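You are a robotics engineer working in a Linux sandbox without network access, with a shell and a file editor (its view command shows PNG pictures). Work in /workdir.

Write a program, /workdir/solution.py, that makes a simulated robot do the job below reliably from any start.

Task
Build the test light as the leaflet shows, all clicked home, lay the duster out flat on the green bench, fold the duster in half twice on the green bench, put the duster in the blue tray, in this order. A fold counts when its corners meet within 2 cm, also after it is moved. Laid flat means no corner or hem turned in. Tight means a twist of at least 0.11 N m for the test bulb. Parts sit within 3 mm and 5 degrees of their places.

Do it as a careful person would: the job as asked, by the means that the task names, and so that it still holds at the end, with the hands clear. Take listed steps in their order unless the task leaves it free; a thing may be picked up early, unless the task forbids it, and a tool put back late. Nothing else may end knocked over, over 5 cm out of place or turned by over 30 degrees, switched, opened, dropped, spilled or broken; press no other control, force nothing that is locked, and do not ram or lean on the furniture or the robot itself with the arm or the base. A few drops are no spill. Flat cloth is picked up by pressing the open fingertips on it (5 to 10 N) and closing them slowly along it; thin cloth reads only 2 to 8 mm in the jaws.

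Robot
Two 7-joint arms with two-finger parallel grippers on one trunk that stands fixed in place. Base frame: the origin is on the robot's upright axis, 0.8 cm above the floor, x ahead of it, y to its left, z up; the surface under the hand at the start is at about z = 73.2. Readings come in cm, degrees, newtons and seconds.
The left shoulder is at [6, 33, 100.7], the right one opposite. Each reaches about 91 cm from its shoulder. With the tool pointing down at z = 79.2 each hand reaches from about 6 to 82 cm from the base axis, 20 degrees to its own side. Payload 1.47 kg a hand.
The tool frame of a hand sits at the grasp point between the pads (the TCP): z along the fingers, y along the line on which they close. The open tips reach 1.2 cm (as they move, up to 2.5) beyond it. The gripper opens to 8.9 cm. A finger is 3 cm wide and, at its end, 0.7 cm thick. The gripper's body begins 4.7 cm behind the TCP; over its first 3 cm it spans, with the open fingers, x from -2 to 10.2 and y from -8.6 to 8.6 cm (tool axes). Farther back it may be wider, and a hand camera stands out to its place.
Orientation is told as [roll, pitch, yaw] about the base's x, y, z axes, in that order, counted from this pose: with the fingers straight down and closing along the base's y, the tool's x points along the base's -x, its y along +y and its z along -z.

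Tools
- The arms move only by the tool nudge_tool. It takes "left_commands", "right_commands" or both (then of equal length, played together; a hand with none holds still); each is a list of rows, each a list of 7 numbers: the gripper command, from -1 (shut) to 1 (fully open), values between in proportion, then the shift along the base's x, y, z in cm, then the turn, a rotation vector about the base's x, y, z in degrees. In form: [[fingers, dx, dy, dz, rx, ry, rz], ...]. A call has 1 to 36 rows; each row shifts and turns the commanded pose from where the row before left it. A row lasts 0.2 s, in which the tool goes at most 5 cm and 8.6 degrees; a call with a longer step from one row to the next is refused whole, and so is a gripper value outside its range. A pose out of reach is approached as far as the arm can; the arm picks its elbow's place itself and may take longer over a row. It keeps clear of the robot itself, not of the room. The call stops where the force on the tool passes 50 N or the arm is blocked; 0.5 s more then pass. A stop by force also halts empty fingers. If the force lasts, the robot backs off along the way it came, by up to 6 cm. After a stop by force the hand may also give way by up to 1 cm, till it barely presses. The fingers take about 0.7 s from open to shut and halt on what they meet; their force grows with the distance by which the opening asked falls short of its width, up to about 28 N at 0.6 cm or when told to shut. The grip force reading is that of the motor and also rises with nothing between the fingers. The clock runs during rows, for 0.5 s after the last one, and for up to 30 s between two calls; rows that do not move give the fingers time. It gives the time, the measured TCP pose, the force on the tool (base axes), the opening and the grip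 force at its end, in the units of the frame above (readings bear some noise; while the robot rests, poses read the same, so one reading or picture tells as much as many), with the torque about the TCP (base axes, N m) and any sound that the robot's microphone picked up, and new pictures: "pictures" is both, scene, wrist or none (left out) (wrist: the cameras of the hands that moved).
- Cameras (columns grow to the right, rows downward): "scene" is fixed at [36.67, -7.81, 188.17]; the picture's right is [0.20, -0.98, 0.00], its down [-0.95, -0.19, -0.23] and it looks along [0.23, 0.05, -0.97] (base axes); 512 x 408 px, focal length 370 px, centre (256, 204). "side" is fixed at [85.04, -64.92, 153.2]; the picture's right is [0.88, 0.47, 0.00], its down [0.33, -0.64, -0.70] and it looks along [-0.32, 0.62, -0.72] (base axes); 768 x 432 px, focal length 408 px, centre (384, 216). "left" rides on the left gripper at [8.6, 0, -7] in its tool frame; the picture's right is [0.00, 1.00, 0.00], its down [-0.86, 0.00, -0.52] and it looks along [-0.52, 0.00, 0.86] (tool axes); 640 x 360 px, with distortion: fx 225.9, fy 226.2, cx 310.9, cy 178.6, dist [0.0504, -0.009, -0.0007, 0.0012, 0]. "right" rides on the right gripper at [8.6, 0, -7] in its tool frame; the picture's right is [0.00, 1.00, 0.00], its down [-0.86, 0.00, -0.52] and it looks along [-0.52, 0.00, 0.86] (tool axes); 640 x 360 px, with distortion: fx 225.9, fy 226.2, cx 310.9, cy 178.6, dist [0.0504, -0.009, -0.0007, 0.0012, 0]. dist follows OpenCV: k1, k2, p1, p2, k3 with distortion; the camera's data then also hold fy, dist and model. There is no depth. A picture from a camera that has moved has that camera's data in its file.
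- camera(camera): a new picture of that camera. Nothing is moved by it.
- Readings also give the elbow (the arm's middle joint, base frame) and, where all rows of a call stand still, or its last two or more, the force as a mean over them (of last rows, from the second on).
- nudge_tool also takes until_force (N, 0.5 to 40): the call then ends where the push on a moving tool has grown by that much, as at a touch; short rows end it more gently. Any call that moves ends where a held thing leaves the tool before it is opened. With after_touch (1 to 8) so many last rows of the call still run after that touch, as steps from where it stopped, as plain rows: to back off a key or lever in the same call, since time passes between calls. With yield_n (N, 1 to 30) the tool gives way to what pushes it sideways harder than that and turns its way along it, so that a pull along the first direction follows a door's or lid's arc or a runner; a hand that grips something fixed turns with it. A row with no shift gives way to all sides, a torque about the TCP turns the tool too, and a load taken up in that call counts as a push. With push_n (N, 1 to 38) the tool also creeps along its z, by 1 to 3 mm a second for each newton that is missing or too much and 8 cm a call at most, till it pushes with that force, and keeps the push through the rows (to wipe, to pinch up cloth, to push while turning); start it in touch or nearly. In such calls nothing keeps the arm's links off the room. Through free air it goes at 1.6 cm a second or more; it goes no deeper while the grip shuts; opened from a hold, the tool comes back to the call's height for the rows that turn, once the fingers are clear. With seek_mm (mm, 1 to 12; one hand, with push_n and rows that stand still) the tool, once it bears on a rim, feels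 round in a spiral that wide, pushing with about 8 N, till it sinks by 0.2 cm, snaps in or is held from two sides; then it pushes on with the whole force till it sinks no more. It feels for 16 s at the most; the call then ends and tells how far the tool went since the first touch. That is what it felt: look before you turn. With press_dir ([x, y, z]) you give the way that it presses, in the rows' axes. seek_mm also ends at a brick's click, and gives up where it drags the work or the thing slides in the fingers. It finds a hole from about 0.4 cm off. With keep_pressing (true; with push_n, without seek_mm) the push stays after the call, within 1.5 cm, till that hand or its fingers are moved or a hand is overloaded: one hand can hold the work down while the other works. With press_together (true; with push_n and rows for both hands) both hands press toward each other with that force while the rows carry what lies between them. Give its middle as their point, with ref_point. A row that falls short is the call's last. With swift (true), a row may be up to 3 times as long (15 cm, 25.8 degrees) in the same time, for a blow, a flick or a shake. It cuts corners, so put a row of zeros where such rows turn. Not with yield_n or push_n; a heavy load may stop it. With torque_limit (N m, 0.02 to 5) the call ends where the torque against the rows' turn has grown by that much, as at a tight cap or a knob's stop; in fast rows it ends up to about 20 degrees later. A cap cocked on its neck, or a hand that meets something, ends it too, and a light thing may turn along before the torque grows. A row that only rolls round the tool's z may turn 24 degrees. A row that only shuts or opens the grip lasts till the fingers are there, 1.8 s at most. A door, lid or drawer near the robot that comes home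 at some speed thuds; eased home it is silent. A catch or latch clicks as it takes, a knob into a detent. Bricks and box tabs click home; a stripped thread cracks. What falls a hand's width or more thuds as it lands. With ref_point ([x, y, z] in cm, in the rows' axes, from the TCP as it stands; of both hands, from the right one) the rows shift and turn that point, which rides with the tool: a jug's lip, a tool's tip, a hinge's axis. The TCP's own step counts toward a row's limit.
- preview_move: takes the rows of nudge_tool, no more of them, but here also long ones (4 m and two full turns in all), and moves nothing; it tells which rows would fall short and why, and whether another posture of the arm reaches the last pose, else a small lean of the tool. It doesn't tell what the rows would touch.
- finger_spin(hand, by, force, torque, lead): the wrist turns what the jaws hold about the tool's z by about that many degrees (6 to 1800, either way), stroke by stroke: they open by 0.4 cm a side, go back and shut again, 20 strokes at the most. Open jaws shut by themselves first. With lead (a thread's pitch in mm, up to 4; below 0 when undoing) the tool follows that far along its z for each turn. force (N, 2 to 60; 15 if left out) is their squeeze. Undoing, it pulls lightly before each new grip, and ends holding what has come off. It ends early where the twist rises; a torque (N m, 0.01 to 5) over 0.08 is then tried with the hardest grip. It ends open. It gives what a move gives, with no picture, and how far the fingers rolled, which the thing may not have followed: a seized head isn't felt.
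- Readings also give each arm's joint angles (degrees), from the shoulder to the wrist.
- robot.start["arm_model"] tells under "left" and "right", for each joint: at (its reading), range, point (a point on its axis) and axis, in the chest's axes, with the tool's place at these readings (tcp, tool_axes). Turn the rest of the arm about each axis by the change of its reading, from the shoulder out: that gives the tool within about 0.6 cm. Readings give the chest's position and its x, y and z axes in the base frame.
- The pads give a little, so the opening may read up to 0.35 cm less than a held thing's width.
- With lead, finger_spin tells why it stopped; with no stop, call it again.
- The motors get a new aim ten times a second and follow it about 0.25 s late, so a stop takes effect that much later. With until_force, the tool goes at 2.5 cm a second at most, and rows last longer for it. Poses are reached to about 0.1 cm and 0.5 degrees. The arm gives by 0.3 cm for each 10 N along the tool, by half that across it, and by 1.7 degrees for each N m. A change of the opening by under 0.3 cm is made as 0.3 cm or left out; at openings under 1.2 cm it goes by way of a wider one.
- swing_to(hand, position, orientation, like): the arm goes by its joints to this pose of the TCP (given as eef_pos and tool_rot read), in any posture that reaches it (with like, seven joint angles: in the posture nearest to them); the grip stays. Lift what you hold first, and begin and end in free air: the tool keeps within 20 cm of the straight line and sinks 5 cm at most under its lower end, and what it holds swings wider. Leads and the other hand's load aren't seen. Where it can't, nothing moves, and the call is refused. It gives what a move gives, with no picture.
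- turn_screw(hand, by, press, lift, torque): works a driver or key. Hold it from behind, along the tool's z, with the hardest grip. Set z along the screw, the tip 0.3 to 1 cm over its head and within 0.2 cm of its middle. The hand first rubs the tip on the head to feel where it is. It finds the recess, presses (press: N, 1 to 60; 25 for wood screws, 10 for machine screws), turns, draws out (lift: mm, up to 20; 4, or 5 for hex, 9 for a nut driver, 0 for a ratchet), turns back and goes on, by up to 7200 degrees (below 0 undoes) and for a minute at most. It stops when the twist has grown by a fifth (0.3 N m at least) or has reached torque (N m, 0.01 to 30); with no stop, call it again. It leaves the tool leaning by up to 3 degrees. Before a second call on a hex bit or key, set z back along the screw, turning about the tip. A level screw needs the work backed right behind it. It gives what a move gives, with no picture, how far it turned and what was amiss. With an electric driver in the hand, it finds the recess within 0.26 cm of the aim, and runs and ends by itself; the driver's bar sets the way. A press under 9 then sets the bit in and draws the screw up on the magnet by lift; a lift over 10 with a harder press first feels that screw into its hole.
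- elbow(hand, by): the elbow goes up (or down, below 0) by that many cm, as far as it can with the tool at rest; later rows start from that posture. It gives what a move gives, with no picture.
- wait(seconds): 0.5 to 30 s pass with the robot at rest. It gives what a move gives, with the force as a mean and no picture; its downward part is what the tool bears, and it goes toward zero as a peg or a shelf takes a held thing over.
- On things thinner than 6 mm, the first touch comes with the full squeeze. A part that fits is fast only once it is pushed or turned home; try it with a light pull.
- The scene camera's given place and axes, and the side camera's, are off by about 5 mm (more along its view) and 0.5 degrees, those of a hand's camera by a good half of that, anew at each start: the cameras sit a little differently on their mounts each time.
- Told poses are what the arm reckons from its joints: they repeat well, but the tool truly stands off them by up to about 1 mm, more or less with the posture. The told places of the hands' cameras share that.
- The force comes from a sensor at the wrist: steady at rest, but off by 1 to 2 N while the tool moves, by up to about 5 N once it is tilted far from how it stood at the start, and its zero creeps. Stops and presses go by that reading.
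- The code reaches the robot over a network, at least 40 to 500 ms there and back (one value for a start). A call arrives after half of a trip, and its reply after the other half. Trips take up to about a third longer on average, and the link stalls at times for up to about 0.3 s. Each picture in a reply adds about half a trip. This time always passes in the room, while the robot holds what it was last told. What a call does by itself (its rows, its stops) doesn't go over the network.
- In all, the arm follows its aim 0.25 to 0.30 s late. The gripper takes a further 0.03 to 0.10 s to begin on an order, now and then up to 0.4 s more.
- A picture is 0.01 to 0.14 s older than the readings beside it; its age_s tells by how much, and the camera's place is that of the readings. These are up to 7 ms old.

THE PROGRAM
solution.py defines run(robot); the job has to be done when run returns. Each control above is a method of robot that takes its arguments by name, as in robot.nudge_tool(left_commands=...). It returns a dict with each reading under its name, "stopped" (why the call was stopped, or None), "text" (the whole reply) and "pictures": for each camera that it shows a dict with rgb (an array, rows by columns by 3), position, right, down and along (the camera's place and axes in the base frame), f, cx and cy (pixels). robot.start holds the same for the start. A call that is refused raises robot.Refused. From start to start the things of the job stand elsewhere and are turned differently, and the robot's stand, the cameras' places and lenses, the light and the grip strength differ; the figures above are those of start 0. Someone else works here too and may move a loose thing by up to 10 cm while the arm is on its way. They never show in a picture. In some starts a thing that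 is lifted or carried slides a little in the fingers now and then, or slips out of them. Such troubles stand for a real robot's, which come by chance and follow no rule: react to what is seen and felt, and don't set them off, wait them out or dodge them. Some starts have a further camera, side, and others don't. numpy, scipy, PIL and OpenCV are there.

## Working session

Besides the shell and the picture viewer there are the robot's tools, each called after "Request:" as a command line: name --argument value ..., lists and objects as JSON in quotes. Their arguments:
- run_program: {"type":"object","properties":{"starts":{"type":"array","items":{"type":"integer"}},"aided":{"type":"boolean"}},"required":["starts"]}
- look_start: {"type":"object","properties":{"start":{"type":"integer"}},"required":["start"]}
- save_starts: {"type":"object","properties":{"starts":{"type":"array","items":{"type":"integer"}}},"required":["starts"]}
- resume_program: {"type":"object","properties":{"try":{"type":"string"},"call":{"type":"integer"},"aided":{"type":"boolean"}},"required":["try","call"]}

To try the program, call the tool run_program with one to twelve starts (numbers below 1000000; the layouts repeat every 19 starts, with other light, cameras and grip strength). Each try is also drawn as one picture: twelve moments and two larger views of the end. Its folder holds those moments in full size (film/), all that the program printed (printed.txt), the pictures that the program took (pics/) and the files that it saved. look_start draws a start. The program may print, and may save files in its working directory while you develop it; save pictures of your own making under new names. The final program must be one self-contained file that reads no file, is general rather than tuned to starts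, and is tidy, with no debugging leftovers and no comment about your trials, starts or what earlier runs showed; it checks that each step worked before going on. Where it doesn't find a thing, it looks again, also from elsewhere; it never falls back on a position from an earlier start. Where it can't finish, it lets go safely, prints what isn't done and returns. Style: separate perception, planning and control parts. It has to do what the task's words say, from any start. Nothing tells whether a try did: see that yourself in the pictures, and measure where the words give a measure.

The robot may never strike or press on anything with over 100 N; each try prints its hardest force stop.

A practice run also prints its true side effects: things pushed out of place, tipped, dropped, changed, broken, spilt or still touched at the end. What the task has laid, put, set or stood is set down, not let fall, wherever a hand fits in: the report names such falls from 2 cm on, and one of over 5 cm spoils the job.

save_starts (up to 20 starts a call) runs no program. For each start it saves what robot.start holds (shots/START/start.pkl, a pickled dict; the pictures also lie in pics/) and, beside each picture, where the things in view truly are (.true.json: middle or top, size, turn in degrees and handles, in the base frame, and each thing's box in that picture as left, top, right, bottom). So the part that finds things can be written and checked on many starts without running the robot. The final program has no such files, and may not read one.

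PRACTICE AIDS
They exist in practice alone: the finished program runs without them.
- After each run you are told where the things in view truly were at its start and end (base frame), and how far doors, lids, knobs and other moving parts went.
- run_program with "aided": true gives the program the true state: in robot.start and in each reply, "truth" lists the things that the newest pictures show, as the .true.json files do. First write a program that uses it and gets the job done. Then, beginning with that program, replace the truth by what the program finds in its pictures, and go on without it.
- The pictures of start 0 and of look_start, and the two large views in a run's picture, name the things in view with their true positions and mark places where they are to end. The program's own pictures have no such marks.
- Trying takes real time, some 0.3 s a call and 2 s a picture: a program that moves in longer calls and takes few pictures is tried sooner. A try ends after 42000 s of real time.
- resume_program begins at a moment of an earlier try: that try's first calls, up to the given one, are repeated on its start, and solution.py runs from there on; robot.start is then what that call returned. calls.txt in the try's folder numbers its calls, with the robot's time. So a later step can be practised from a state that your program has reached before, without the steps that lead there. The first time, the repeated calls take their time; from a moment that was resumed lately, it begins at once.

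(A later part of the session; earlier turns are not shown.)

```bash
cd /workdir && ./cl.sh 090
```

```text
== 090_start10 97 #3
 lay 1. 0.1 96 15 96 15 c1.2 draw 8
 pinch0.23 0.23 #11 al -3.1 -2.4 23.8 23.5 ac 12.5 -12.3 -13.7 13.6 z 0.1 0.1 0.5 0.2
 apex0.3 0.5 1.2 0.50.23 0.2 #15 al -0.6 -2.6 15.0 13.9 ac 13.6 -12.3 -13.1 14.1 z 11.5 11.0 0.5 0.2
look 10 #23 f1 1.27 v5 1 a0.97 -6.1 28.7 13.1 13.2 27.1 27.  -6.1 -6.1 -6.2 -6.5 -13.5 13.4 13.8 -13.4
 lay -0. -1. 7 0 c0.1 
 order 1 2 3 0
 before #28 al 13.6 14.0 -13.2 -13.3 ac 5.0 5.1 5.5 5.1 z 0.8 0.5 0.2 1.4
 pinch0.31 #30 al 11.1 12.1 -10.7 -10.3 ac 4.2 4.2 5.8 5.6 z 0.8 0.4 0.1 1.5
 down #31 al -10.5 -12.0 -11.3 -10.7 ac 5.4 5.4 4.9 5.4 z 0.1 0.1 0.4 1.8
look 10 #37 f2 1.78 v8 1 a1.03 -2.3 35.2 13.3 13.8 14.6 13.4 -6.3 -6.3 -5.6 -6.4 -5.9 -7.4 -6.9 -6.3
```

```bash
cd /workdir && cat > /tmp/b.py <<'E'
import sys; sys.argv=sys.argv[:1]; exec(open('/workdir/dev/fold0.py').read())
import lib
for k in (1,16):
  C,S=setup(k); sp=S.space()
  for c in ([-3.5,27.25],[-3.5,29.5],[-6,27.25],[0,27.25]):
   out=[]
   for yaw in (0,8):
    near,far=rect(np.array(c),27.4,27.4,yaw).corners()
    for D in (4,8,12,15):
        o=[]
        cp=lib.cloth_poses
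        def f(*a,**k):
            p,c=cp(*a,**k); o.append(c); return np.zeros((7,4,4)),c
        lib.cloth_poses=f; lib.plan_flip(sp,C.hands,near,far,D); lib.cloth_poses=cp; out.append('%.0f/%.0f'%tuple(o))
    out.append('|')
   print(k,c,*out)
E
python /tmp/b.py; grep -h -B2 "no room" runs/07[45]*/log.txt | cut -c6-120 | head -12
```

```text
1 [-3.5, 27.25] 0/inf 0/inf 0/inf 0/3 | 0/inf 0/inf 1/inf 1/4 |
1 [-3.5, 29.5] 0/inf 0/inf 0/inf 0/4 | 0/inf 0/inf 0/inf 0/7 |
1 [-6, 27.25] 0/inf 0/inf 0/3 0/3 | 1/inf 1/inf 1/4 1/3 |
1 [0, 27.25] 0/inf 0/inf 0/inf 0/inf | 0/inf 0/inf 0/inf 0/inf |
16 [-3.5, 27.25] 5/2 5/1 5/0 5/0 | inf/2 inf/1 inf/0 inf/0 |
16 [-3.5, 29.5] 3/2 4/1 4/0 4/0 | inf/3 inf/2 inf/1 inf/0 |
16 [-6, 27.25] inf/1 inf/0 inf/0 inf/0 | inf/2 inf/1 inf/0 inf/0 |
16 [0, 27.25] 2/3 2/2 2/1 3/0 | 6/6 7/3 7/1 7/1 |
look 14 #75 f0 0.53 v23 0 a0.52 [ 4.6 31.7] 
look 14 #84 f0 0.78 v24 0 a0.77 [-7.5 24.9] 
PRINT #84 The duster: there is no room to drag it; looking again.

look 33 #77 f0 0.53 v23 0 a0.53 [ 4.5 31.7] 
look 33 #86 f0 0.77 v24 0 a0.77 [-7.3 25.1] 
PRINT #86 The duster: there is no room to drag it; looking again.

look 35 #73 f0 0.48 v22 0 a0.47 [ 9.6 31.3] 
look 35 #85 f0 0.42 v24 0 a0.42 [-7.2 19.9] 
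PRINT #85 The duster: there is no room to drag it; looking again.
```

```bash
cd /workdir && cat > /tmp/e.py <<'E'
import sys; sys.path.insert(0,'/workdir/dev')
from ed import *
block('55','def folding_place(','def plan_carry(','''def folding_place(scene, hands):
    """Where between the board and the tray the open duster is easiest to fold, even if it lies a little askew."""
    space, square = scene.space(), np.array([[(-1, 1), (-1, -1)], [(1, 1), (1, -1)]]) * DUSTER_SIDE / 2
    roomiest = np.array([scene.low[0] + 21, (BOARD_SIZE[1] / 2 + scene.tray[1, 3] - TRAY_SIDE / 2) / 2])
    best, lowest = roomiest, np.inf
    for offset in (0, -2, 3, -4, 6):
        place = roomiest + (offset, 0)
        if abs(offset) < lowest:
            lays = [plan_first_fold(scene, space, hands, square @ turn(UP * yaw)[:2, :2] + place) for yaw in (-8, 8)]
            cost = abs(offset) + sum(lay.cost if lay else 30 for lay in lays)
            if cost < lowest:
                best, lowest = place, cost
    return best


''')
E
python /tmp/e.py; cat > dev/v.py <<'E'
STOP=2; LIMIT[0]=1700
def vary(k):
    F2[0]=[1.2,-1.5,-3.5][[1,7,10,11,14,17,26,29,20,33,36,30].index(k)%3]; log('look F2',F2)
E
./build.sh dev/trace.py dev/x1.py dev/v.py; (timeout 500 python dev/fold0.py 1 3 7 > /tmp/o1 2>&1 & timeout 500 python dev/fold0.py 16 12 >/tmp/o2 2>&1; wait; cat /tmp/o1 /tmp/o2 | sed 's/, / /g' | cut -c1-130); cp -r src /tmp/src_091
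```

```text
1 2s [-2.   27.25] | 0[15 15 -14 -2] c6.6 -10 -90[0] c0.3 180[0] c0.0 | NONE | -7[15 22 -15 -9] c5.2 -10 -90[0] c0.4 180[0] c0.1
3 2s [-2.   27.25] | 0[15 15 -14 -3] c3.2 -10 -90[0] c0.5 0[0] c3.8 | 7[15 15 -15 -1] c3.4 -10 -90[0] c0.7 0[0] c3.7 | -7[15 15 -7
7 1s [-2.   27.25] | 180[15 15 7 -14] c3.7 -8 -90[0] c1.4 180[0] c4.1 | -172[15 15 3 -15] c4.1 -8 -90[0] c1.5 180[0] c4.0 | 172[15
16 2s [ 1.   27.25] | 0[15 15 -14 -9] c4.5 -7 -90[0] c0.4 180[0] c0.2 | 7[22 15 -15 -2] c6.9 -4 -90[0] c0.3 180[0] c0.4 | -7[15 15
12 1s [-2.   27.25] | 180[15 15 7 -14] c3.2 -8 -90[0] c0.9 180[0] c3.7 | -172[15 15 4 -15] c3.6 -8 -90[0] c1.0 180[0] c3.6 | 172[1
```

Request:
run_program --starts '[1,7,10,11,14,17,26,29,20,33,36,30]' --aided true

```text
start 1: the program ran to its end; ended at 229 s after 119 calls; force stops 0; side effects: none; picture: runs/091_start1/film.png
truly, at the start (base frame, cm): skirt ring middle [32.5, 29.6, 75.0], turned 155.0 degrees; bulb holder middle [39.8, 10.4, 76.1], turned 42.0 degrees; test bulb middle [64.1, 24.6, 75.9], turned -124.0 degrees; switch module middle [37.6, 18.4, 75.2], turned -50.0 degrees; fuse bridge middle [62.9, 5.2, 74.8], turned -92.0 degrees; pilot neon middle [51.8, 34.4, 74.8], turned 148.0 degrees; probe terminal middle [70.4, 7.7, 74.8], turned -98.0 degrees; duster middle [41.4, 54.1, 75.7], its own corners [[33.3, 58.2, 74.1], [37.4, 51.0, 74.2], [43.9, 49.3, 77.6], [49.5, 61.7, 74.3]], 31% lying open; green bench top [61.6, 4.1, 74.1], turned -86.0 degrees; blue tray top [41.5, 76.4, 74.5], turned -86.0 degrees; solder reel middle [49.0, -8.8, 78.4], turned -86.0 degrees; folded beige shorts middle [45.9, -11.6, 76.5], turned -85.0 degrees; folded beige shorts middle [44.2, -13.2, 74.8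], turned -87.0 degrees; red tape middle [43.1, -17.7, 78.2], turned -86.0 degrees; dish middle [67.9, -13.5, 75.2], turned -86.0 degrees; blue tray middle [41.5, 76.4, 75.5], turned -86.0 degrees
truly, at the end (base frame, cm): skirt ring middle [32.5, 29.6, 75.0], turned 155.0 degrees; bulb holder middle [39.8, 10.4, 76.1], turned 42.0 degrees; test bulb middle [64.1, 24.6, 75.9], turned -124.0 degrees; switch module middle [37.6, 18.4, 75.2], turned -50.0 degrees; fuse bridge middle [62.9, 5.2, 74.8], turned -92.0 degrees; pilot neon middle [50.7, 32.2, 74.8], turned 70.0 degrees; probe terminal middle [70.4, 7.7, 74.8], turned -98.0 degrees; duster middle [37.1, 50.6, 74.4], its own corners [[40.4, 65.2, 74.1], [34.1, 61.5, 76.5], [41.1, 37.9, 74.5], [45.9, 38.8, 74.3]], 45% lying open; green bench top [61.6, 4.1, 74.1], turned -86.0 degrees; blue tray top [41.5, 76.4, 74.5], turned -86.0 degrees; red tape middle [43.1, -17.7, 78.2], turned -86.0 degrees; solder reel middle [49.0, -8.8, 78.4], turned -86.0 degrees; folded beige shorts middle [45.9, -11.6, 76.5], turned -85.0 degrees; folded beige shorts middle [44.2, -13.2, 74.8], turned -87.0 degrees; dish middle [67.9, -13.5, 75.2], turned -86.0 degrees; grey shorts middle [54.0, -53.0, 77.4], its own corners (two of the hem, then the upper outer ends) [[49.4, -52.2, 74.2], [51.2, -65.1, 74.2], [61.6, -64.3, 74.6], [63.1, -49.3, 74.3]], the middle of its top edge [56.5, -60.4, 74.2], 18% lying open

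start 7: the program ran to its end; ended at 208 s after 120 calls; force stops 0; side effects: none; picture: runs/091_start7/film.png
truly, at the start (base frame, cm): skirt ring middle [37.2, 1.5, 74.5], turned 119.0 degrees; bulb holder middle [36.5, -6.6, 75.6], turned 66.0 degrees; test bulb middle [56.5, -0.3, 75.5], turned -125.0 degrees; switch module middle [43.1, -7.6, 74.8], turned 42.0 degrees; fuse bridge middle [68.3, -15.0, 74.3], turned 59.0 degrees; pilot neon middle [60.3, -22.5, 74.3], turned -152.0 degrees; probe terminal middle [60.8, -13.8, 74.3], turned -110.0 degrees; duster middle [45.6, 19.7, 75.5], its own corners [[35.0, 22.8, 73.7], [42.5, 15.8, 73.7], [50.0, 7.5, 74.9], [48.8, 27.8, 73.8]], 32% lying open; green bench top [67.4, -26.0, 73.6], turned -79.0 degrees; blue tray top [39.1, 43.4, 74.0], turned -79.0 degrees; solder reel middle [56.4, -40.3, 77.9], turned -79.0 degrees; folded beige shorts middle [53.7, -43.4, 76.0], turned -78.0 degrees; folded beige shorts middle [52.1, -45.2, 74.4], turned -81.0 degrees; red tape middle [51.6, -49.8, 77.8], turned -79.0 degrees; dish middle [75.7, -42.7, 74.7], turned -79.0 degrees; blue tray middle [39.1, 43.4, 75.0], turned -79.0 degrees
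truly, at the end (base frame, cm): skirt ring middle [37.1, -0.2, 74.5], turned 139.0 degrees; bulb holder middle [36.5, -6.6, 75.6], turned 66.0 degrees; test bulb middle [56.5, -0.3, 75.5], turned -125.0 degrees; switch module middle [43.1, -7.6, 74.8], turned 42.0 degrees; fuse bridge middle [68.3, -15.0, 74.3], turned 59.0 degrees; pilot neon middle [60.3, -22.5, 74.3], turned -152.0 degrees; probe terminal middle [60.8, -13.8, 74.3], turned -110.0 degrees; duster middle [38.1, 18.1, 74.1], its own corners [[26.0, 26.9, 73.7], [35.6, 1.8, 75.2], [50.1, 21.9, 73.7], [27.6, 26.6, 76.2]], 56% lying open; green bench top [67.4, -26.0, 73.6], turned -79.0 degrees; blue tray top [39.1, 43.4, 74.0], turned -79.0 degrees; red tape middle [51.6, -49.8, 77.8], turned -79.0 degrees; folded beige shorts middle [53.7, -43.4, 76.0], turned -78.0 degrees; solder reel middle [56.4, -40.3, 77.9], turned -79.0 degrees; folded beige shorts middle [52.1, -45.2, 74.4], turned -81.0 degrees; dish middle [75.7, -42.7, 74.7], turned -79.0 degrees

start 10: the program ran to its end; ended at 259 s after 135 calls; force stops 0; side effects: none; picture: runs/091_start10/film.png
truly, at the start (base frame, cm): skirt ring middle [42.9, -14.4, 73.9], turned -165.0 degrees; bulb holder middle [73.3, -5.7, 75.0], turned 55.0 degrees; test bulb middle [46.6, 0.5, 75.0], turned 160.0 degrees; switch module middle [69.5, -13.2, 74.2], turned 115.0 degrees; fuse bridge middle [62.4, 3.1, 73.7], turned 36.0 degrees; pilot neon middle [49.5, -9.0, 73.7], turned 156.0 degrees; probe terminal middle [60.5, -23.7, 73.7], turned 92.0 degrees; duster middle [54.9, 20.9, 74.7], its own corners [[49.1, 29.4, 73.1], [50.1, 19.6, 73.2], [55.7, 14.1, 75.4], [60.2, 25.5, 73.1]], 30% lying open; green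 bench top [65.2, -29.4, 73.0], turned -98.0 degrees; blue tray top [61.2, 45.5, 73.4], turned -98.0 degrees; solder reel middle [50.1, -39.3, 77.4], turned -98.0 degrees; folded beige shorts middle [46.5, -41.3, 75.4], turned -97.0 degrees; folded beige shorts middle [44.5, -42.5, 73.8], turned -100.0 degrees; leaflet middle [89.4, -8.0, 86.3], turned -93.0 degrees; red tape middle [42.4, -46.7, 77.2], turned -98.0 degrees; dish middle [67.5, -47.9, 74.1], turned -98.0 degrees
truly, at the end (base frame, cm): skirt ring middle [42.9, -14.4, 73.9], turned -165.0 degrees; bulb holder middle [73.3, -5.7, 75.0], turned 55.0 degrees; test bulb middle [48.4, -1.3, 75.0], turned -60.0 degrees; switch module middle [69.5, -13.2, 74.2], turned 115.0 degrees; fuse bridge middle [63.3, 1.1, 73.7], turned -11.0 degrees; pilot neon middle [49.5, -9.0, 73.7], turned 156.0 degrees; probe terminal middle [60.5, -23.7, 73.7], turned 92.0 degrees; duster middle [55.6, 27.1, 73.8], its own corners [[55.0, 34.8, 73.2], [62.0, 33.5, 73.3], [60.4, 35.5, 73.1], [56.4, 34.2, 73.7]], 22% lying open; green bench top [65.2, -29.4, 73.0], turned -98.0 degrees; blue tray top [61.2, 45.5, 73.4], turned -98.0 degrees; red tape middle [42.4, -46.7, 77.2], turned -98.0 degrees; folded beige shorts middle [46.5, -41.3, 75.4], turned -97.0 degrees; solder reel middle [50.1, -39.3, 77.4], turned -98.0 degrees; folded beige shorts middle [44.5, -42.5, 73.8], turned -100.0 degrees; blue tray middle [61.2, 45.5, 74.4], turned -98.0 degrees; dish middle [67.5, -47.9, 74.1], turned -98.0 degrees

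start 11: the program ran to its end; ended at 296 s after 178 calls; force stops 0; side effects: none; picture: runs/091_start11/film.png
truly, at the start (base frame, cm): skirt ring middle [35.9, -21.2, 75.3], turned 96.0 degrees; bulb holder middle [44.4, -2.1, 76.4], turned -153.0 degrees; test bulb middle [34.5, -3.5, 76.4], turned 70.0 degrees; switch module middle [68.8, -32.8, 75.6], turned 175.0 degrees; fuse bridge middle [61.7, -29.8, 75.1], turned 31.0 degrees; pilot neon middle [65.5, -24.1, 75.1], turned 109.0 degrees; probe terminal middle [40.8, -16.2, 75.1], turned 130.0 degrees; duster middle [57.9, 16.5, 75.9], its own corners [[50.1, 24.4, 75.3], [51.9, 14.6, 74.6], [54.8, 2.4, 76.8], [66.1, 21.0, 74.5]], 36% lying open; green bench top [59.5, -35.9, 74.4], turned -101.0 degrees; blue tray top [59.2, 39.1, 74.8], turned -101.0 degrees; solder reel middle [43.9, -45.1, 78.8], turned -101.0 degrees; folded beige shorts middle [40.2, -46.9, 76.8], turned -100.0 degrees; folded beige shorts middle [38.0, -48.0, 75.2], turned -103.0 degrees; red tape middle [35.8, -52.1, 78.6], turned -101.0 degrees
truly, at the end (base frame, cm): skirt ring middle [35.9, -21.2, 75.3], turned 96.0 degrees; bulb holder middle [44.4, -2.1, 76.4], turned -153.0 degrees; test bulb middle [34.5, -3.5, 76.4], turned 70.0 degrees; switch module middle [68.8, -32.8, 75.6], turned 175.0 degrees; fuse bridge middle [61.7, -29.8, 75.1], turned 31.0 degrees; pilot neon middle [65.5, -24.1, 75.1], turned 109.0 degrees; probe terminal middle [40.8, -16.2, 75.1], turned 130.0 degrees; duster middle [57.1, 19.7, 75.6], its own corners [[49.3, 24.8, 74.5], [48.5, 18.7, 74.8], [48.1, 18.5, 74.5], [50.6, 16.6, 75.8]], 20% lying open; green bench top [59.5, -35.9, 74.4], turned -101.0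 degrees; blue tray top [59.2, 39.1, 74.8], turned -101.0 degrees; red tape middle [35.8, -52.1, 78.6], turned -101.0 degrees; blue tray middle [59.2, 39.1, 75.8], turned -101.0 degrees; solder reel middle [43.9, -45.1, 78.8], turned -101.0 degrees; folded beige shorts middle [40.2, -46.9, 76.8], turned -100.0 degrees; folded beige shorts middle [38.0, -48.0, 75.2], turned -103.0 degrees; dish middle [60.8, -54.6, 75.5], turned -101.0 degrees

start 14: the program ran to its end; ended at 328 s after 175 calls; force stops 0; side effects: none; picture: runs/091_start14/film.png
truly, at the start (base frame, cm): skirt ring middle [37.0, -24.7, 75.6], turned 80.0 degrees; bulb holder middle [64.5, -8.6, 76.7], turned -143.0 degrees; test bulb middle [70.1, -20.8, 76.6], turned 147.0 degrees; switch module middle [44.7, -21.5, 75.9], turned -136.0 degrees; fuse bridge middle [71.9, -13.7, 75.4], turned -174.0 degrees; pilot neon middle [58.8, -35.2, 75.4], turned -47.0 degrees; probe terminal middle [67.3, -30.9, 75.4], turned -88.0 degrees; duster middle [55.6, 7.5, 76.3], its own corners [[47.0, 13.5, 74.8], [50.4, 4.1, 74.8], [54.2, -4.2, 76.1], [63.9, 14.2, 74.8]], 32% lying open; green bench top [65.5, -41.6, 74.7], turned -94.0 degrees; blue tray top [55.8, 32.8, 75.1], turned -94.0 degrees; solder reel middle [51.2, -52.6, 79.1], turned -94.0 degrees; folded beige shorts middle [47.7, -55.0, 77.2], turned -93.0 degrees; folded beige shorts middle [45.8, -56.3, 75.5], turned -95.0 degrees; red tape middle [44.1, -60.6, 78.9], turned -94.0 degrees; dish middle [69.2, -59.9, 75.8], turned -94.0 degrees; blue tray middle [55.8, 32.8, 76.1], turned -94.0 degrees
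truly, at the end (base frame, cm): skirt ring middle [37.0, -24.7, 75.6], turned 80.0 degrees; bulb holder middle [64.5, -8.6, 76.7], turned -143.0 degrees; test bulb middle [70.1, -20.8, 76.6], turned 147.0 degrees; switch module middle [44.7, -21.5, 75.9], turned -136.0 degrees; fuse bridge middle [71.9, -13.7, 75.4], turned -174.0 degrees; pilot neon middle [58.8, -35.2, 75.4], turned -47.0 degrees; probe terminal middle [67.3, -30.9, 75.4], turned -88.0 degrees; duster middle [52.8, 11.1, 75.3], its own corners [[59.3, 18.0, 75.5], [58.0, 17.7, 74.8], [56.1, 19.9, 75.0], [59.2, 17.8, 75.0]], 26% lying open; green bench top [65.5, -41.6, 74.7], turned -94.0 degrees; blue tray top [55.8, 32.8, 75.1], turned -94.0 degrees; red tape middle [44.1, -60.6, 78.9], turned -94.0 degrees; blue tray middle [55.8, 32.8, 76.1], turned -94.0 degrees; folded beige shorts middle [47.7, -55.0, 77.2], turned -93.0 degrees; folded beige shorts middle [45.8, -56.3, 75.5], turned -95.0 degrees; solder reel middle [51.2, -52.6, 79.1], turned -94.0 degrees
The duster: there is no room to drag it; looking again.
The duster: there is no room to drag it; looking again.

start 17: the program ran to its end; ended at 266 s after 148 calls; force stops 0; side effects: none; picture: runs/091_start17/film.png
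truly, at the start (base frame, cm): skirt ring middle [47.5, -20.7, 75.0], turned -105.0 degrees; bulb holder middle [44.0, -10.1, 76.1], turned 86.0 degrees; test bulb middle [66.4, -5.6, 78.0], turned -78.0 degrees; switch module middle [49.1, -14.3, 75.2], turned -2.0 degrees; fuse bridge middle [70.8, 1.2, 74.8], turned 74.0 degrees; pilot neon middle [49.3, -0.8, 74.8], turned -160.0 degrees; probe terminal middle [47.4, -4.8, 74.8], turned -27.0 degrees; duster middle [58.9, 19.4, 75.6], its own corners [[50.6, 23.6, 74.1], [56.0, 15.1, 74.2], [63.3, 19.4, 76.8], [64.8, 29.7, 74.2]], 29% lying open; green bench top [72.4, -30.2, 74.1], turned -90.0 degrees; blue tray top [57.7, 43.3, 74.5], turned -90.0 degrees; solder reel middle [58.9, -42.2, 78.4], turned -90.0 degrees; folded beige shorts middle [55.6, -44.7, 76.5], turned -89.0 degrees; folded beige shorts middle [53.8, -46.2, 74.8], turned -92.0 degrees; red tape middle [52.4, -50.7, 78.2], turned -90.0 degrees; blue tray middle [57.7, 43.3, 75.5], turned -90.0 degrees
truly, at the end (base frame, cm): skirt ring middle [47.5, -20.7, 75.0], turned -105.0 degrees; bulb holder middle [44.0, -10.1, 76.1], turned 86.0 degrees; test bulb middle [66.4, -5.6, 78.0], turned -78.0 degrees; switch module middle [49.1, -14.3, 75.2], turned -2.0 degrees; fuse bridge middle [72.9, -1.7, 74.8], turned 63.0 degrees; pilot neon middle [50.0, -2.9, 74.8], turned 109.0 degrees; probe terminal middle [47.4, -4.8, 74.8], turned -27.0 degrees; duster middle [58.3, 24.0, 74.4], its own corners [[55.3, 33.3, 74.1], [50.9, 29.8, 74.3], [50.7, 29.5, 74.3], [52.9, 31.1, 74.2]], 29% lying open; green bench top [72.4, -30.2, 74.1], turned -90.0 degrees; blue tray top [57.7, 43.3, 74.5], turned -90.0 degrees; red tape middle [52.4, -50.7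, 78.2], turned -90.0 degrees; blue tray middle [57.7, 43.3, 75.5], turned -90.0 degrees; folded beige shorts middle [55.6, -44.7, 76.5], turned -89.0 degrees; folded beige shorts middle [53.8, -46.2, 74.8], turned -92.0 degrees; solder reel middle [58.9, -42.2, 78.4], turned -90.0 degrees

start 26: the program ran to its end; ended at 290 s after 148 calls; force stops 0; side effects: none; picture: runs/091_start26/film.png
truly, at the start (base frame, cm): skirt ring middle [47.0, 3.4, 75.6], turned 119.0 degrees; bulb holder middle [46.3, -4.8, 76.7], turned 66.0 degrees; test bulb middle [66.3, 1.5, 76.5], turned -125.0 degrees; switch module middle [52.9, -5.7, 75.8], turned 42.0 degrees; fuse bridge middle [78.1, -13.1, 75.4], turned 59.0 degrees; pilot neon middle [70.1, -20.6, 75.4], turned -152.0 degrees; probe terminal middle [70.7, -11.9, 75.4], turned -110.0 degrees; duster middle [55.4, 21.6, 76.5], its own corners [[44.8, 24.7, 74.8], [52.3, 17.6, 74.8], [59.9, 9.3, 75.9], [58.6, 29.7, 74.8]], 32% lying open; green bench top [77.3, -24.1, 74.7], turned -79.0 degrees; blue tray top [48.9, 45.3, 75.1], turned -79.0 degrees; solder reel middle [66.2, -38.4, 79.0], turned -79.0 degrees; folded beige shorts middle [63.5, -41.6, 77.1], turned -78.0 degrees; folded beige shorts middle [61.9, -43.4, 75.4], turned -81.0 degrees; red tape middle [61.4, -48.0, 78.8], turned -79.0 degrees; blue tray middle [48.9, 45.3, 76.1], turned -79.0 degrees
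truly, at the end (base frame, cm): skirt ring middle [47.0, 2.3, 75.6], turned 133.0 degrees; bulb holder middle [46.3, -4.8, 76.7], turned 66.0 degrees; test bulb middle [66.3, 1.5, 76.6], turned -125.0 degrees; switch module middle [52.9, -5.7, 75.8], turned 42.0 degrees; fuse bridge middle [78.1, -13.1, 75.4], turned 59.0 degrees; pilot neon middle [70.1, -20.6, 75.4], turned -152.0 degrees; probe terminal middle [70.7, -11.9, 75.4], turned -110.0 degrees; duster middle [53.2, 26.1, 75.4], its own corners [[53.7, 32.5, 76.2], [51.6, 27.4, 74.7], [60.0, 34.1, 74.7], [58.3, 33.3, 75.0]], 26% lying open; green bench top [77.3, -24.1, 74.7], turned -79.0 degrees; blue tray top [48.9, 45.3, 75.1], turned -79.0 degrees; red tape middle [61.4, -48.0, 78.8], turned -79.0 degrees; blue tray middle [48.9, 45.3, 76.1], turned -79.0 degrees; folded beige shorts middle [63.5, -41.6, 77.1], turned -78.0 degrees; folded beige shorts middle [61.9, -43.4, 75.4], turned -81.0 degrees; solder reel middle [66.2, -38.4, 79.0], turned -79.0 degrees

start 29: the program ran to its end; ended at 205 s after 134 calls; force stops 0; side effects: none; picture: runs/091_start29/film.png
truly, at the start (base frame, cm): skirt ring middle [42.9, -14.4, 73.9], turned -165.0 degrees; bulb holder middle [73.3, -5.7, 75.0], turned 55.0 degrees; test bulb middle [46.6, 0.5, 74.9], turned 160.0 degrees; switch module middle [69.5, -13.2, 74.2], turned 115.0 degrees; fuse bridge middle [62.4, 3.1, 73.7], turned 36.0 degrees; pilot neon middle [49.5, -9.0, 73.7], turned 156.0 degrees; probe terminal middle [60.5, -23.7, 73.7], turned 92.0 degrees; duster middle [54.9, 20.9, 74.7], its own corners [[49.1, 29.4, 73.1], [50.1, 19.6, 73.2], [55.7, 14.1, 75.4], [60.2, 25.5, 73.1]], 30% lying open;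 green bench top [65.2, -29.4, 73.0], turned -98.0 degrees; blue tray top [61.2, 45.5, 73.4], turned -98.0 degrees; solder reel middle [50.1, -39.3, 77.3], turned -98.0 degrees; folded beige shorts middle [46.5, -41.3, 75.4], turned -97.0 degrees; folded beige shorts middle [44.5, -42.5, 73.8], turned -100.0 degrees; red tape middle [42.4, -46.7, 77.2], turned -98.0 degrees
truly, at the end (base frame, cm): skirt ring middle [42.9, -14.4, 73.9], turned -165.0 degrees; bulb holder middle [73.3, -5.7, 75.0], turned 55.0 degrees; test bulb middle [48.4, -1.5, 74.9], turned -62.0 degrees; switch module middle [69.5, -13.2, 74.2], turned 115.0 degrees; fuse bridge middle [62.9, 2.0, 73.7], turned 8.0 degrees; pilot neon middle [49.5, -9.0, 73.7], turned 156.0 degrees; probe terminal middle [60.5, -23.7, 73.7], turned 92.0 degrees; duster middle [57.6, 26.0, 73.4], its own corners [[64.7, 31.6, 73.8], [65.3, 30.6, 73.1], [65.1, 32.5, 73.1], [63.9, 32.6, 73.4]], 25% lying open; green bench top [65.2, -29.4, 73.0], turned -98.0 degrees; blue tray top [61.2, 45.5, 73.4], turned -98.0 degrees; red tape middle [42.4, -46.7, 77.2], turned -98.0 degrees; blue tray middle [61.2, 45.5, 74.4], turned -98.0 degrees; folded beige shorts middle [46.5, -41.3, 75.4], turned -97.0 degrees; solder reel middle [50.1, -39.3, 77.3], turned -98.0 degrees; folded beige shorts middle [44.5, -42.5, 73.8], turned -100.0 degrees; dish middle [67.5, -47.9, 74.1], turned -98.0 degrees

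start 20: the program ran to its end; ended at 293 s after 144 calls; force stops 0; side effects: none; picture: runs/091_start20/film.png
truly, at the start (base frame, cm): skirt ring middle [32.5, 29.6, 75.4], turned 155.0 degrees; bulb holder middle [39.8, 10.4, 76.5], turned 42.0 degrees; test bulb middle [64.1, 24.6, 76.4], turned -124.0 degrees; switch module middle [37.6, 18.4, 75.6], turned -50.0 degrees; fuse bridge middle [62.9, 5.2, 75.2], turned -92.0 degrees; pilot neon middle [51.8, 34.4, 75.2], turned 148.0 degrees; probe terminal middle [70.4, 7.7, 75.2], turned -98.0 degrees; duster middle [41.4, 54.1, 76.1], its own corners [[33.3, 58.2, 74.6], [37.4, 51.0, 74.6], [43.9, 49.3, 78.1], [49.5, 61.7, 74.8]], 31% lying open; green bench top [61.6, 4.1, 74.5], turned -86.0 degrees; blue tray top [41.5, 76.4, 74.9], turned -86.0 degrees; solder reel middle [49.0, -8.8, 78.8], turned -86.0 degrees; folded beige shorts middle [45.9, -11.6, 76.9], turned -85.0 degrees; folded beige shorts middle [44.2, -13.2, 75.3], turned -87.0 degrees; red tape middle [43.1, -17.7, 78.7], turned -86.0 degrees
truly, at the end (base frame, cm): skirt ring middle [32.5, 29.6, 75.4], turned 155.0 degrees; bulb holder middle [39.8, 10.4, 76.5], turned 42.0 degrees; test bulb middle [64.1, 24.6, 76.4], turned -124.0 degrees; switch module middle [37.6, 18.4, 75.6], turned -50.0 degrees; fuse bridge middle [62.9, 5.2, 75.2], turned -92.0 degrees; pilot neon middle [53.2, 31.2, 75.2], turned 143.0 degrees; probe terminal middle [70.4, 7.7, 75.2], turned -98.0 degrees; duster middle [41.7, 56.9, 75.0], its own corners [[48.5, 63.6, 74.6], [48.0, 63.9, 74.6], [45.4, 63.3, 74.6], [43.3, 66.2, 74.6]], 27% lying open; green bench top [61.6, 4.1, 74.5], turned -86.0 degrees; blue tray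 top [41.5, 76.4, 74.9], turned -86.0 degrees; blue tray middle [41.5, 76.4, 75.9], turned -86.0 degrees; red tape middle [43.1, -17.7, 78.7], turned -86.0 degrees; solder reel middle [49.0, -8.8, 78.8], turned -86.0 degrees; folded beige shorts middle [45.9, -11.6, 76.9], turned -85.0 degrees; folded beige shorts middle [44.2, -13.2, 75.3], turned -87.0 degrees; dish middle [67.9, -13.5, 75.6], turned -86.0 degrees

start 33: the program ran to its end; ended at 297 s after 177 calls; force stops 0; side effects: none; picture: runs/091_start33/film.png
truly, at the start (base frame, cm): skirt ring middle [37.0, -24.7, 75.1], turned 80.0 degrees; bulb holder middle [64.5, -8.6, 76.2], turned -143.0 degrees; test bulb middle [70.1, -20.8, 76.1], turned 147.0 degrees; switch module middle [44.7, -21.5, 75.4], turned -136.0 degrees; fuse bridge middle [71.9, -13.7, 74.9], turned -174.0 degrees; pilot neon middle [58.7, -35.2, 74.9], turned -47.0 degrees; probe terminal middle [67.3, -30.9, 74.9], turned -88.0 degrees; duster middle [55.6, 7.5, 75.8], its own corners [[47.0, 13.5, 74.3], [50.4, 4.1, 74.3], [54.2, -4.2, 75.6], [63.9, 14.2, 74.3]], 32% lying open; green bench top [65.5, -41.6, 74.2], turned -94.0 degrees; blue tray top [55.8, 32.8, 74.6], turned -94.0 degrees; blue tray middle [55.8, 32.8, 75.6], turned -94.0 degrees; solder reel middle [51.2, -52.6, 78.6], turned -94.0 degrees; folded beige shorts middle [47.7, -55.0, 76.7], turned -93.0 degrees; folded beige shorts middle [45.8, -56.3, 75.0], turned -95.0 degrees; red tape middle [44.1, -60.6, 78.4], turned -94.0 degrees
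truly, at the end (base frame, cm): skirt ring middle [37.0, -24.7, 75.1], turned 80.0 degrees; bulb holder middle [64.5, -8.6, 76.2], turned -143.0 degrees; test bulb middle [70.1, -20.8, 76.1], turned 147.0 degrees; switch module middle [44.7, -21.5, 75.4], turned -136.0 degrees; fuse bridge middle [71.9, -13.7, 74.9], turned -174.0 degrees; pilot neon middle [58.7, -35.2, 74.9], turned -47.0 degrees; probe terminal middle [67.3, -30.9, 74.9], turned -88.0 degrees; duster middle [54.4, 13.1, 74.5], its own corners [[61.9, 18.5, 75.1], [60.8, 18.5, 74.3], [62.0, 18.8, 74.4], [61.7, 18.8, 74.6]], 25% lying open; green bench top [65.5, -41.6, 74.2], turned -94.0 degrees; blue tray top [55.8, 32.8, 74.6], turned -94.0 degrees; red tape middle [44.1, -60.6, 78.4], turned -94.0 degrees; folded beige shorts middle [47.7, -55.0, 76.7], turned -93.0 degrees; solder reel middle [51.2, -52.6, 78.6], turned -94.0 degrees; folded beige shorts middle [45.8, -56.3, 75.0], turned -95.0 degrees; blue tray middle [55.8, 32.8, 75.6], turned -94.0 degrees; dish middle [69.2, -59.9, 75.3], turned -94.0 degrees
The duster: there is no room to drag it; looking again.
The duster: there is no room to drag it; looking again.

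start 36: the program ran to its end; ended at 326 s after 166 calls; force stops 0; side effects: none; picture: runs/091_start36/film.png
truly, at the start (base frame, cm): skirt ring middle [47.5, -20.7, 75.0], turned -105.0 degrees; bulb holder middle [44.0, -10.1, 76.1], turned 86.0 degrees; test bulb middle [66.4, -5.6, 78.0], turned -78.0 degrees; switch module middle [49.1, -14.3, 75.2], turned -2.0 degrees; fuse bridge middle [70.8, 1.2, 74.8], turned 74.0 degrees; pilot neon middle [49.3, -0.8, 74.8], turned -160.0 degrees; probe terminal middle [47.4, -4.8, 74.8], turned -27.0 degrees; duster middle [58.9, 19.4, 75.6], its own corners [[50.6, 23.6, 74.1], [56.0, 15.1, 74.2], [63.3, 19.4, 76.9], [64.8, 29.7, 74.2]], 29% lying open; green bench top [72.4, -30.2, 74.1], turned -90.0 degrees; blue tray top [57.7, 43.3, 74.5], turned -90.0 degrees; blue tray middle [57.7, 43.3, 75.5], turned -90.0 degrees; solder reel middle [58.9, -42.2, 78.4], turned -90.0 degrees; folded beige shorts middle [55.6, -44.7, 76.5], turned -89.0 degrees; folded beige shorts middle [53.8, -46.2, 74.8], turned -92.0 degrees; red tape middle [52.4, -50.7, 78.2], turned -90.0 degrees
truly, at the end (base frame, cm): skirt ring middle [47.5, -20.7, 75.0], turned -105.0 degrees; bulb holder middle [44.0, -10.1, 76.1], turned 86.0 degrees; test bulb middle [66.4, -5.6, 78.0], turned -78.0 degrees; switch module middle [49.1, -14.3, 75.2], turned -2.0 degrees; fuse bridge middle [71.3, 0.9, 74.8], turned 61.0 degrees; pilot neon middle [49.7, -3.6, 74.8], turned 159.0 degrees; probe terminal middle [47.4, -4.8, 74.8], turned -27.0 degrees; duster middle [57.0, 24.0, 74.5], its own corners [[63.3, 30.6, 74.6], [63.3, 30.1, 74.1], [62.6, 32.0, 74.1], [62.6, 30.7, 74.3]], 25% lying open;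 green bench top [72.4, -30.2, 74.1], turned -90.0 degrees; blue tray top [57.7, 43.3, 74.5], turned -90.0 degrees; red tape middle [52.4, -50.7, 78.2], turned -90.0 degrees; blue tray middle [57.7, 43.3, 75.5], turned -90.0 degrees; folded beige shorts middle [55.6, -44.7, 76.5], turned -89.0 degrees; folded beige shorts middle [53.8, -46.2, 74.8], turned -92.0 degrees; solder reel middle [58.9, -42.2, 78.4], turned -90.0 degrees

start 30: the program ran to its end; ended at 246 s after 151 calls; force stops 0; side effects: none; picture: runs/091_start30/film.png
truly, at the start (base frame, cm): skirt ring middle [35.9, -21.2, 75.0], turned 96.0 degrees; bulb holder middle [44.4, -2.1, 76.1], turned -153.0 degrees; test bulb middle [34.5, -3.5, 76.0], turned 70.0 degrees; switch module middle [68.8, -32.8, 75.2], turned 175.0 degrees; fuse bridge middle [61.7, -29.8, 74.8], turned 31.0 degrees; pilot neon middle [65.5, -24.1, 74.8], turned 109.0 degrees; probe terminal middle [40.8, -16.2, 74.8], turned 130.0 degrees; duster middle [57.9, 16.5, 75.6], its own corners [[50.1, 24.4, 75.0], [51.9, 14.6, 74.2], [54.8, 2.4, 76.5], [66.1, 21.0, 74.2]], 36% lying open; green bench top [59.5, -35.9, 74.1], turned -101.0 degrees; blue tray top [59.2, 39.1, 74.5], turned -101.0 degrees; solder reel middle [43.9, -45.1, 78.4], turned -101.0 degrees; folded beige shorts middle [40.2, -46.9, 76.5], turned -100.0 degrees; folded beige shorts middle [38.0, -48.0, 74.8], turned -103.0 degrees; red tape middle [35.8, -52.1, 78.3], turned -101.0 degrees; blue tray middle [59.2, 39.1, 75.5], turned -101.0 degrees
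truly, at the end (base frame, cm): skirt ring middle [35.9, -21.2, 75.0], turned 96.0 degrees; bulb holder middle [44.4, -2.1, 76.1], turned -153.0 degrees; test bulb middle [34.5, -3.5, 76.0], turned 70.0 degrees; switch module middle [68.8, -32.8, 75.2], turned 175.0 degrees; fuse bridge middle [61.7, -29.8, 74.8], turned 31.0 degrees; pilot neon middle [65.5, -24.1, 74.8], turned 109.0 degrees; probe terminal middle [40.8, -16.2, 74.8], turned 130.0 degrees; duster middle [56.6, 18.4, 74.6], its own corners [[52.6, 27.7, 75.0], [52.9, 27.9, 74.2], [55.5, 27.0, 74.1], [57.1, 25.5, 74.1]], 27% lying open; green bench top [59.5, -35.9, 74.1], turned -101.0 degrees; blue tray top [59.2, 39.1, 74.5], turned -101.0 degrees; red tape middle [35.8, -52.1, 78.3], turned -101.0 degrees; solder reel middle [43.9, -45.1, 78.4], turned -101.0 degrees; folded beige shorts middle [40.2, -46.9, 76.5], turned -100.0 degrees; folded beige shorts middle [38.0, -48.0, 74.8], turned -103.0 degrees; blue tray middle [59.2, 39.1, 75.5], turned -101.0 degrees; dish middle [60.8, -54.6, 75.2], turned -101.0 degrees
```

```bash
cd /workdir && ./cl.sh 091 'apex|PRINT|EXC| f1 |draw|SHORT|STOPP' | sed 's/ al .* z / z /' | cut -c1-120; python dev/f2tab.py 091
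```

```text
== 091_start1 31 51 62 83 97 #99
 lay 1. 0.1 96 15 96 22 c6.8 draw 12
 apex-0.4 1.4 0.4 1.50.14 0.22 #111 z -0.0 13.8 11.4 0.2
look 1 #119 f1 7.69 v29 0 a0.87 -8.7 29.6 12. 11.7 26.7 27.6 -6.1 0.8 -1.3 -6.2 -13.6 -11.2 13.3 13.4
== 091_start10 30 53 96 95 97 #101
 lay 1. 0.1 96 15 96 15 c0.9 draw 4
 apex0.6 0.6 0.9 0.60.23 0.2 #113 z 11.7 11.1 0.1 0.1
look 10 #121 f1 1.56 v29 1 a0.98 -0.1 29.3 13. 13.2 27.7 27.1 -6.0 -6.0 -6.8 -6.7 -13.7 13.8 14.2 -13.0
== 091_start11 36 49 59 84 94 96 96 93 98 #142
 lay -1. -0.1 97 15 97 15 c0.5 draw 0
 # 151 nudge_tool STOPPED stopped in row 11 right hand: the held thing left the tool; the commanded pose is now the meas
 # 152 nudge_tool STOPPED stopped in row 1 right hand: the held thing left the tool; the commanded pose is now the measu
 apex0.7 0.8 0.3 0.70.18 0.0 #156 z 11.1 0.1 0.1 0.8
look 11 #164 f1 15.61 v35 1 a0.97 -9.8 29.7 13.2 13.3 26.2 26.7 -6.1 -6.5 -7.6 7.1 13.2 13.5 -13.3 -8.0
== 091_start14 32 54 82 82 88 94 95 95 98 #135
PRINT #84 The duster: there is no room to drag it; looking again.
PRINT #120 The duster: there is no room to drag it; looking again.
 lay  1. -0.1 86 15 86 15 c0.2 draw 0
 apex-1.2 0.1 -0.9 0.10.19 0.19 #147 z 11.8 12.9 -0.0 0.2
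look 14 #158 f1 4.87 v38 1 a0.98 -0.2 26.2 13. 13.3 27.1 27.3 -6.1 -3.0 -6.7 -6.3 -13.5 12.2 13.7 -13.6
== 091_start17 29 48 86 87 97 #108
 lay -1. 0.1 87 15 87 15 c0.3 draw 0
 apex0.4 0.3 0.2 0.30.2 0.2 #120 z 0.1 0.3 12.3 11.4
look 17 #131 f1 1.24 v33 1 a0.98 -12.2 27.6 13.3 13.4 27.3 27.6 -6.9 -6.5 -6.8 -5.9 13.9 -13.6 -13.4 13.8
== 091_start20 31 51 65 86 96 #107
 lay 1. 0.1 97 15 97 29 c7.4 draw 12
 apex0.5 0.6 0.3 0.60.2 0.2 #119 z 0.0 9.9 11.9 0.1
look 20 #127 f1 1.75 v31 1 a0.98 -9. 29.5 13.4 13.1 27.2 28.  -7.1 -6.8 -6.6 -5.6 -12.9 -13.3 13.0 13.9
== 091_start26 32 53 70 79 95 97 #108
 lay  1. -0.1 83 15 83 15 c1.4 draw 8
 apex1.2 -1.2 0.8 -1.10.12 0.2 #120 z 11.3 11.2 -0.2 0.0
look 26 #131 f1 6.17 v31 1 a0.96  1.2 28.5 13.2 12.9 27.1 27.  -2.6 -0.7 -6.7 -6.7 -13.1 13.0 13.9 -13.6
== 091_start29 30 53 96 95 97 #100
 lay 1. 0.1 97 15 97 15 c0.9 draw 4
 apex1.1 0.4 1.1 0.40.15 0.21 #112 z 14.1 12.0 0.1 0.3
look 29 #120 f1 1.21 v29 1 a0.97 -0.2 29.3 13.4 13.1 27. 27.4 -7.1 -6.7 -6.8 -6.9 -13.3 13.1 13.9 -13.4
== 091_start30 36 49 57 83 93 97 #111
 lay -1. -0. 90 15 90 15 c0.6 draw 0
 apex0.5 0.3 0.5 0.30.21 0.21 #123 z 11.8 0.2 -0.0 9.9
look 30 #134 f1 1.11 v32 1 a0.97 -3.7 31.3 13.2 13.5 26.9 27.1 -6.7 -6.8 -6.7 -6.6 13.4 13.2 -13.7 -12.6
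== 091_start33 32 54 82 82 88 94 95 95 98 #140
PRINT #89 The duster: there is no room to drag it; looking again.
PRINT #125 The duster: there is no room to drag it; looking again.
 lay  1. -0.1 87 15 87 15 c0.2 draw 0
 apex-0.9 0.1 -0.7 0.10.19 0.15 #152 z 12.7 12.8 0.0 0.2
look 33 #160 f1 4.91 v38 1 a0.97  0.1 26.1 13. 13.3 26.9 27.4 -6.8 -3.1 -6.8 -6.4 -13.2 12.1 13.7 -13.6
== 091_start36 29 47 66 80 89 96 98 #129
 lay  1. -0.1 87 15 87 15 c0.4 draw 0
 apex-0.9 -0.1 -0.8 -0.10.21 0.23 #141 z 11.3 12.2 0.3 0.1
look 36 #152 f1 0.85 v36 1 a0.98  1.3 24.5 13.1 13.6 27. 27.5 -7.0 -6.5 -6.7 -6.2 -13.3 13.4 13.8 -13.5
== 091_start7 32 50 74 69 96 #100
 lay -1. -0.1 98 15 98 15 c4.8 draw 0
 apex0.6 -0.1 0.6 -0.10.2 0.09 #112 z 0.1 1.6 0.1 12.9
look 7 #120 f1 23.12 v29 0 a1.12 -8. 28.7 13.2 12.5 27.2 6.8 -8.2 -7.8 12.7 -6.8 14.0 -12.9 1.0 13.2
091:10 1230 b 0.7 [0.23] 0.9 s-0.5 d 0.6 s5.5 | end -1.2 [-1.7  0.6  0.2  1. ] [-3.2 -2.2  2.   3.3] 7.12
091:11 3210 b -2.3 [0.3] -1.2 s6.7 d -3.2 s0.7 | end 0.4 [ 0.9 -0.5 -0.8  0.5] [ 2.  -0.8 -0.4 -0.7] 8.40
091:14 1230 b -0.2 [0.31] -0.5 s-1.5 d 1.0 s-2.1 | end 1.1 [-0.7  1.8 -0.7 -0.5] [ 0.2  1.9 -1.  -1.1] 3.75
091:17 2103 b 0.1 [0.41] -0.6 s-0.5 d -2.5 s-3.3 | end -3.1 [-1.7 -1.4  2.9  0.3] [-1.5 -1.4  2.3  0.4] 5.97
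091:20 2301 b 0.5 [0.25] 0.4 s-1.0 d 1.4 s-3.8 | end 1.7 [-0.8  2.5 -1.  -0.7] [ 1.1  2.5 -2.  -1.6] 5.81
091:26 1230 b 0.7 [0.36] 0.2 s-0.1 d -2.0 s-0.7 | end -2.2 [-4.1  2.   1.4  0.9] [ 4.6 -4.2 -2.5  2.2] 10.7
091:29 1230 b 0.1 [0.29] 0.3 s0.8 d -0.3 s0.9 | end -0.5 [-1.2  0.7  0.7 -0.2] [-0.6 -0.3  0.9  0.1] 2.46
091:30 3210 b 0.2 [0.35] 0.7 s1.5 d -0.3 s3.7 | end 0.0 [-0.4  0.3  0.1 -0.2] [ 2.9  0.9 -1.9 -2.1] 5.09
091:33 1230 b -0.4 [0.27] -0.4 s-1.6 d -0.1 s-0.4 | end 0.0 [-0.2  0.2  0.2 -0.2] [ 0.8 -0.3 -0.  -0.3] 1.36
091:36 1230 b 0.4 [0.36] 0.9 s-0.8 d 0.5 s-0.0 | end 0.4 [-0.8  1.1 -0.2 -0.2] [-0.3  0.3  0.4 -0.3] 2.02
```

```bash
cd /workdir; cat > dev/last2.py <<'E'
import sys,glob,cv2,numpy as np
n=int(sys.argv[2]) if len(sys.argv)>2 else 2
ims=[cv2.resize(cv2.imread(f),(200,200),interpolation=cv2.INTER_AREA) for d in sorted(glob.glob('/workdir/runs/%s*'%sys.argv[1])) for f in sorted(glob.glob(d+'/top*.png'))[-n:]]
w=8 if 8%n==0 else 9
ims+=[0*ims[0]]*(-len(ims)%w)
cv2.imwrite('/workdir/m.png',np.vstack([np.hstack(ims[i:i+w]) for i in range(0,len(ims),w)]))
E
python dev/last2.py 091
```

```text
(no output)
```

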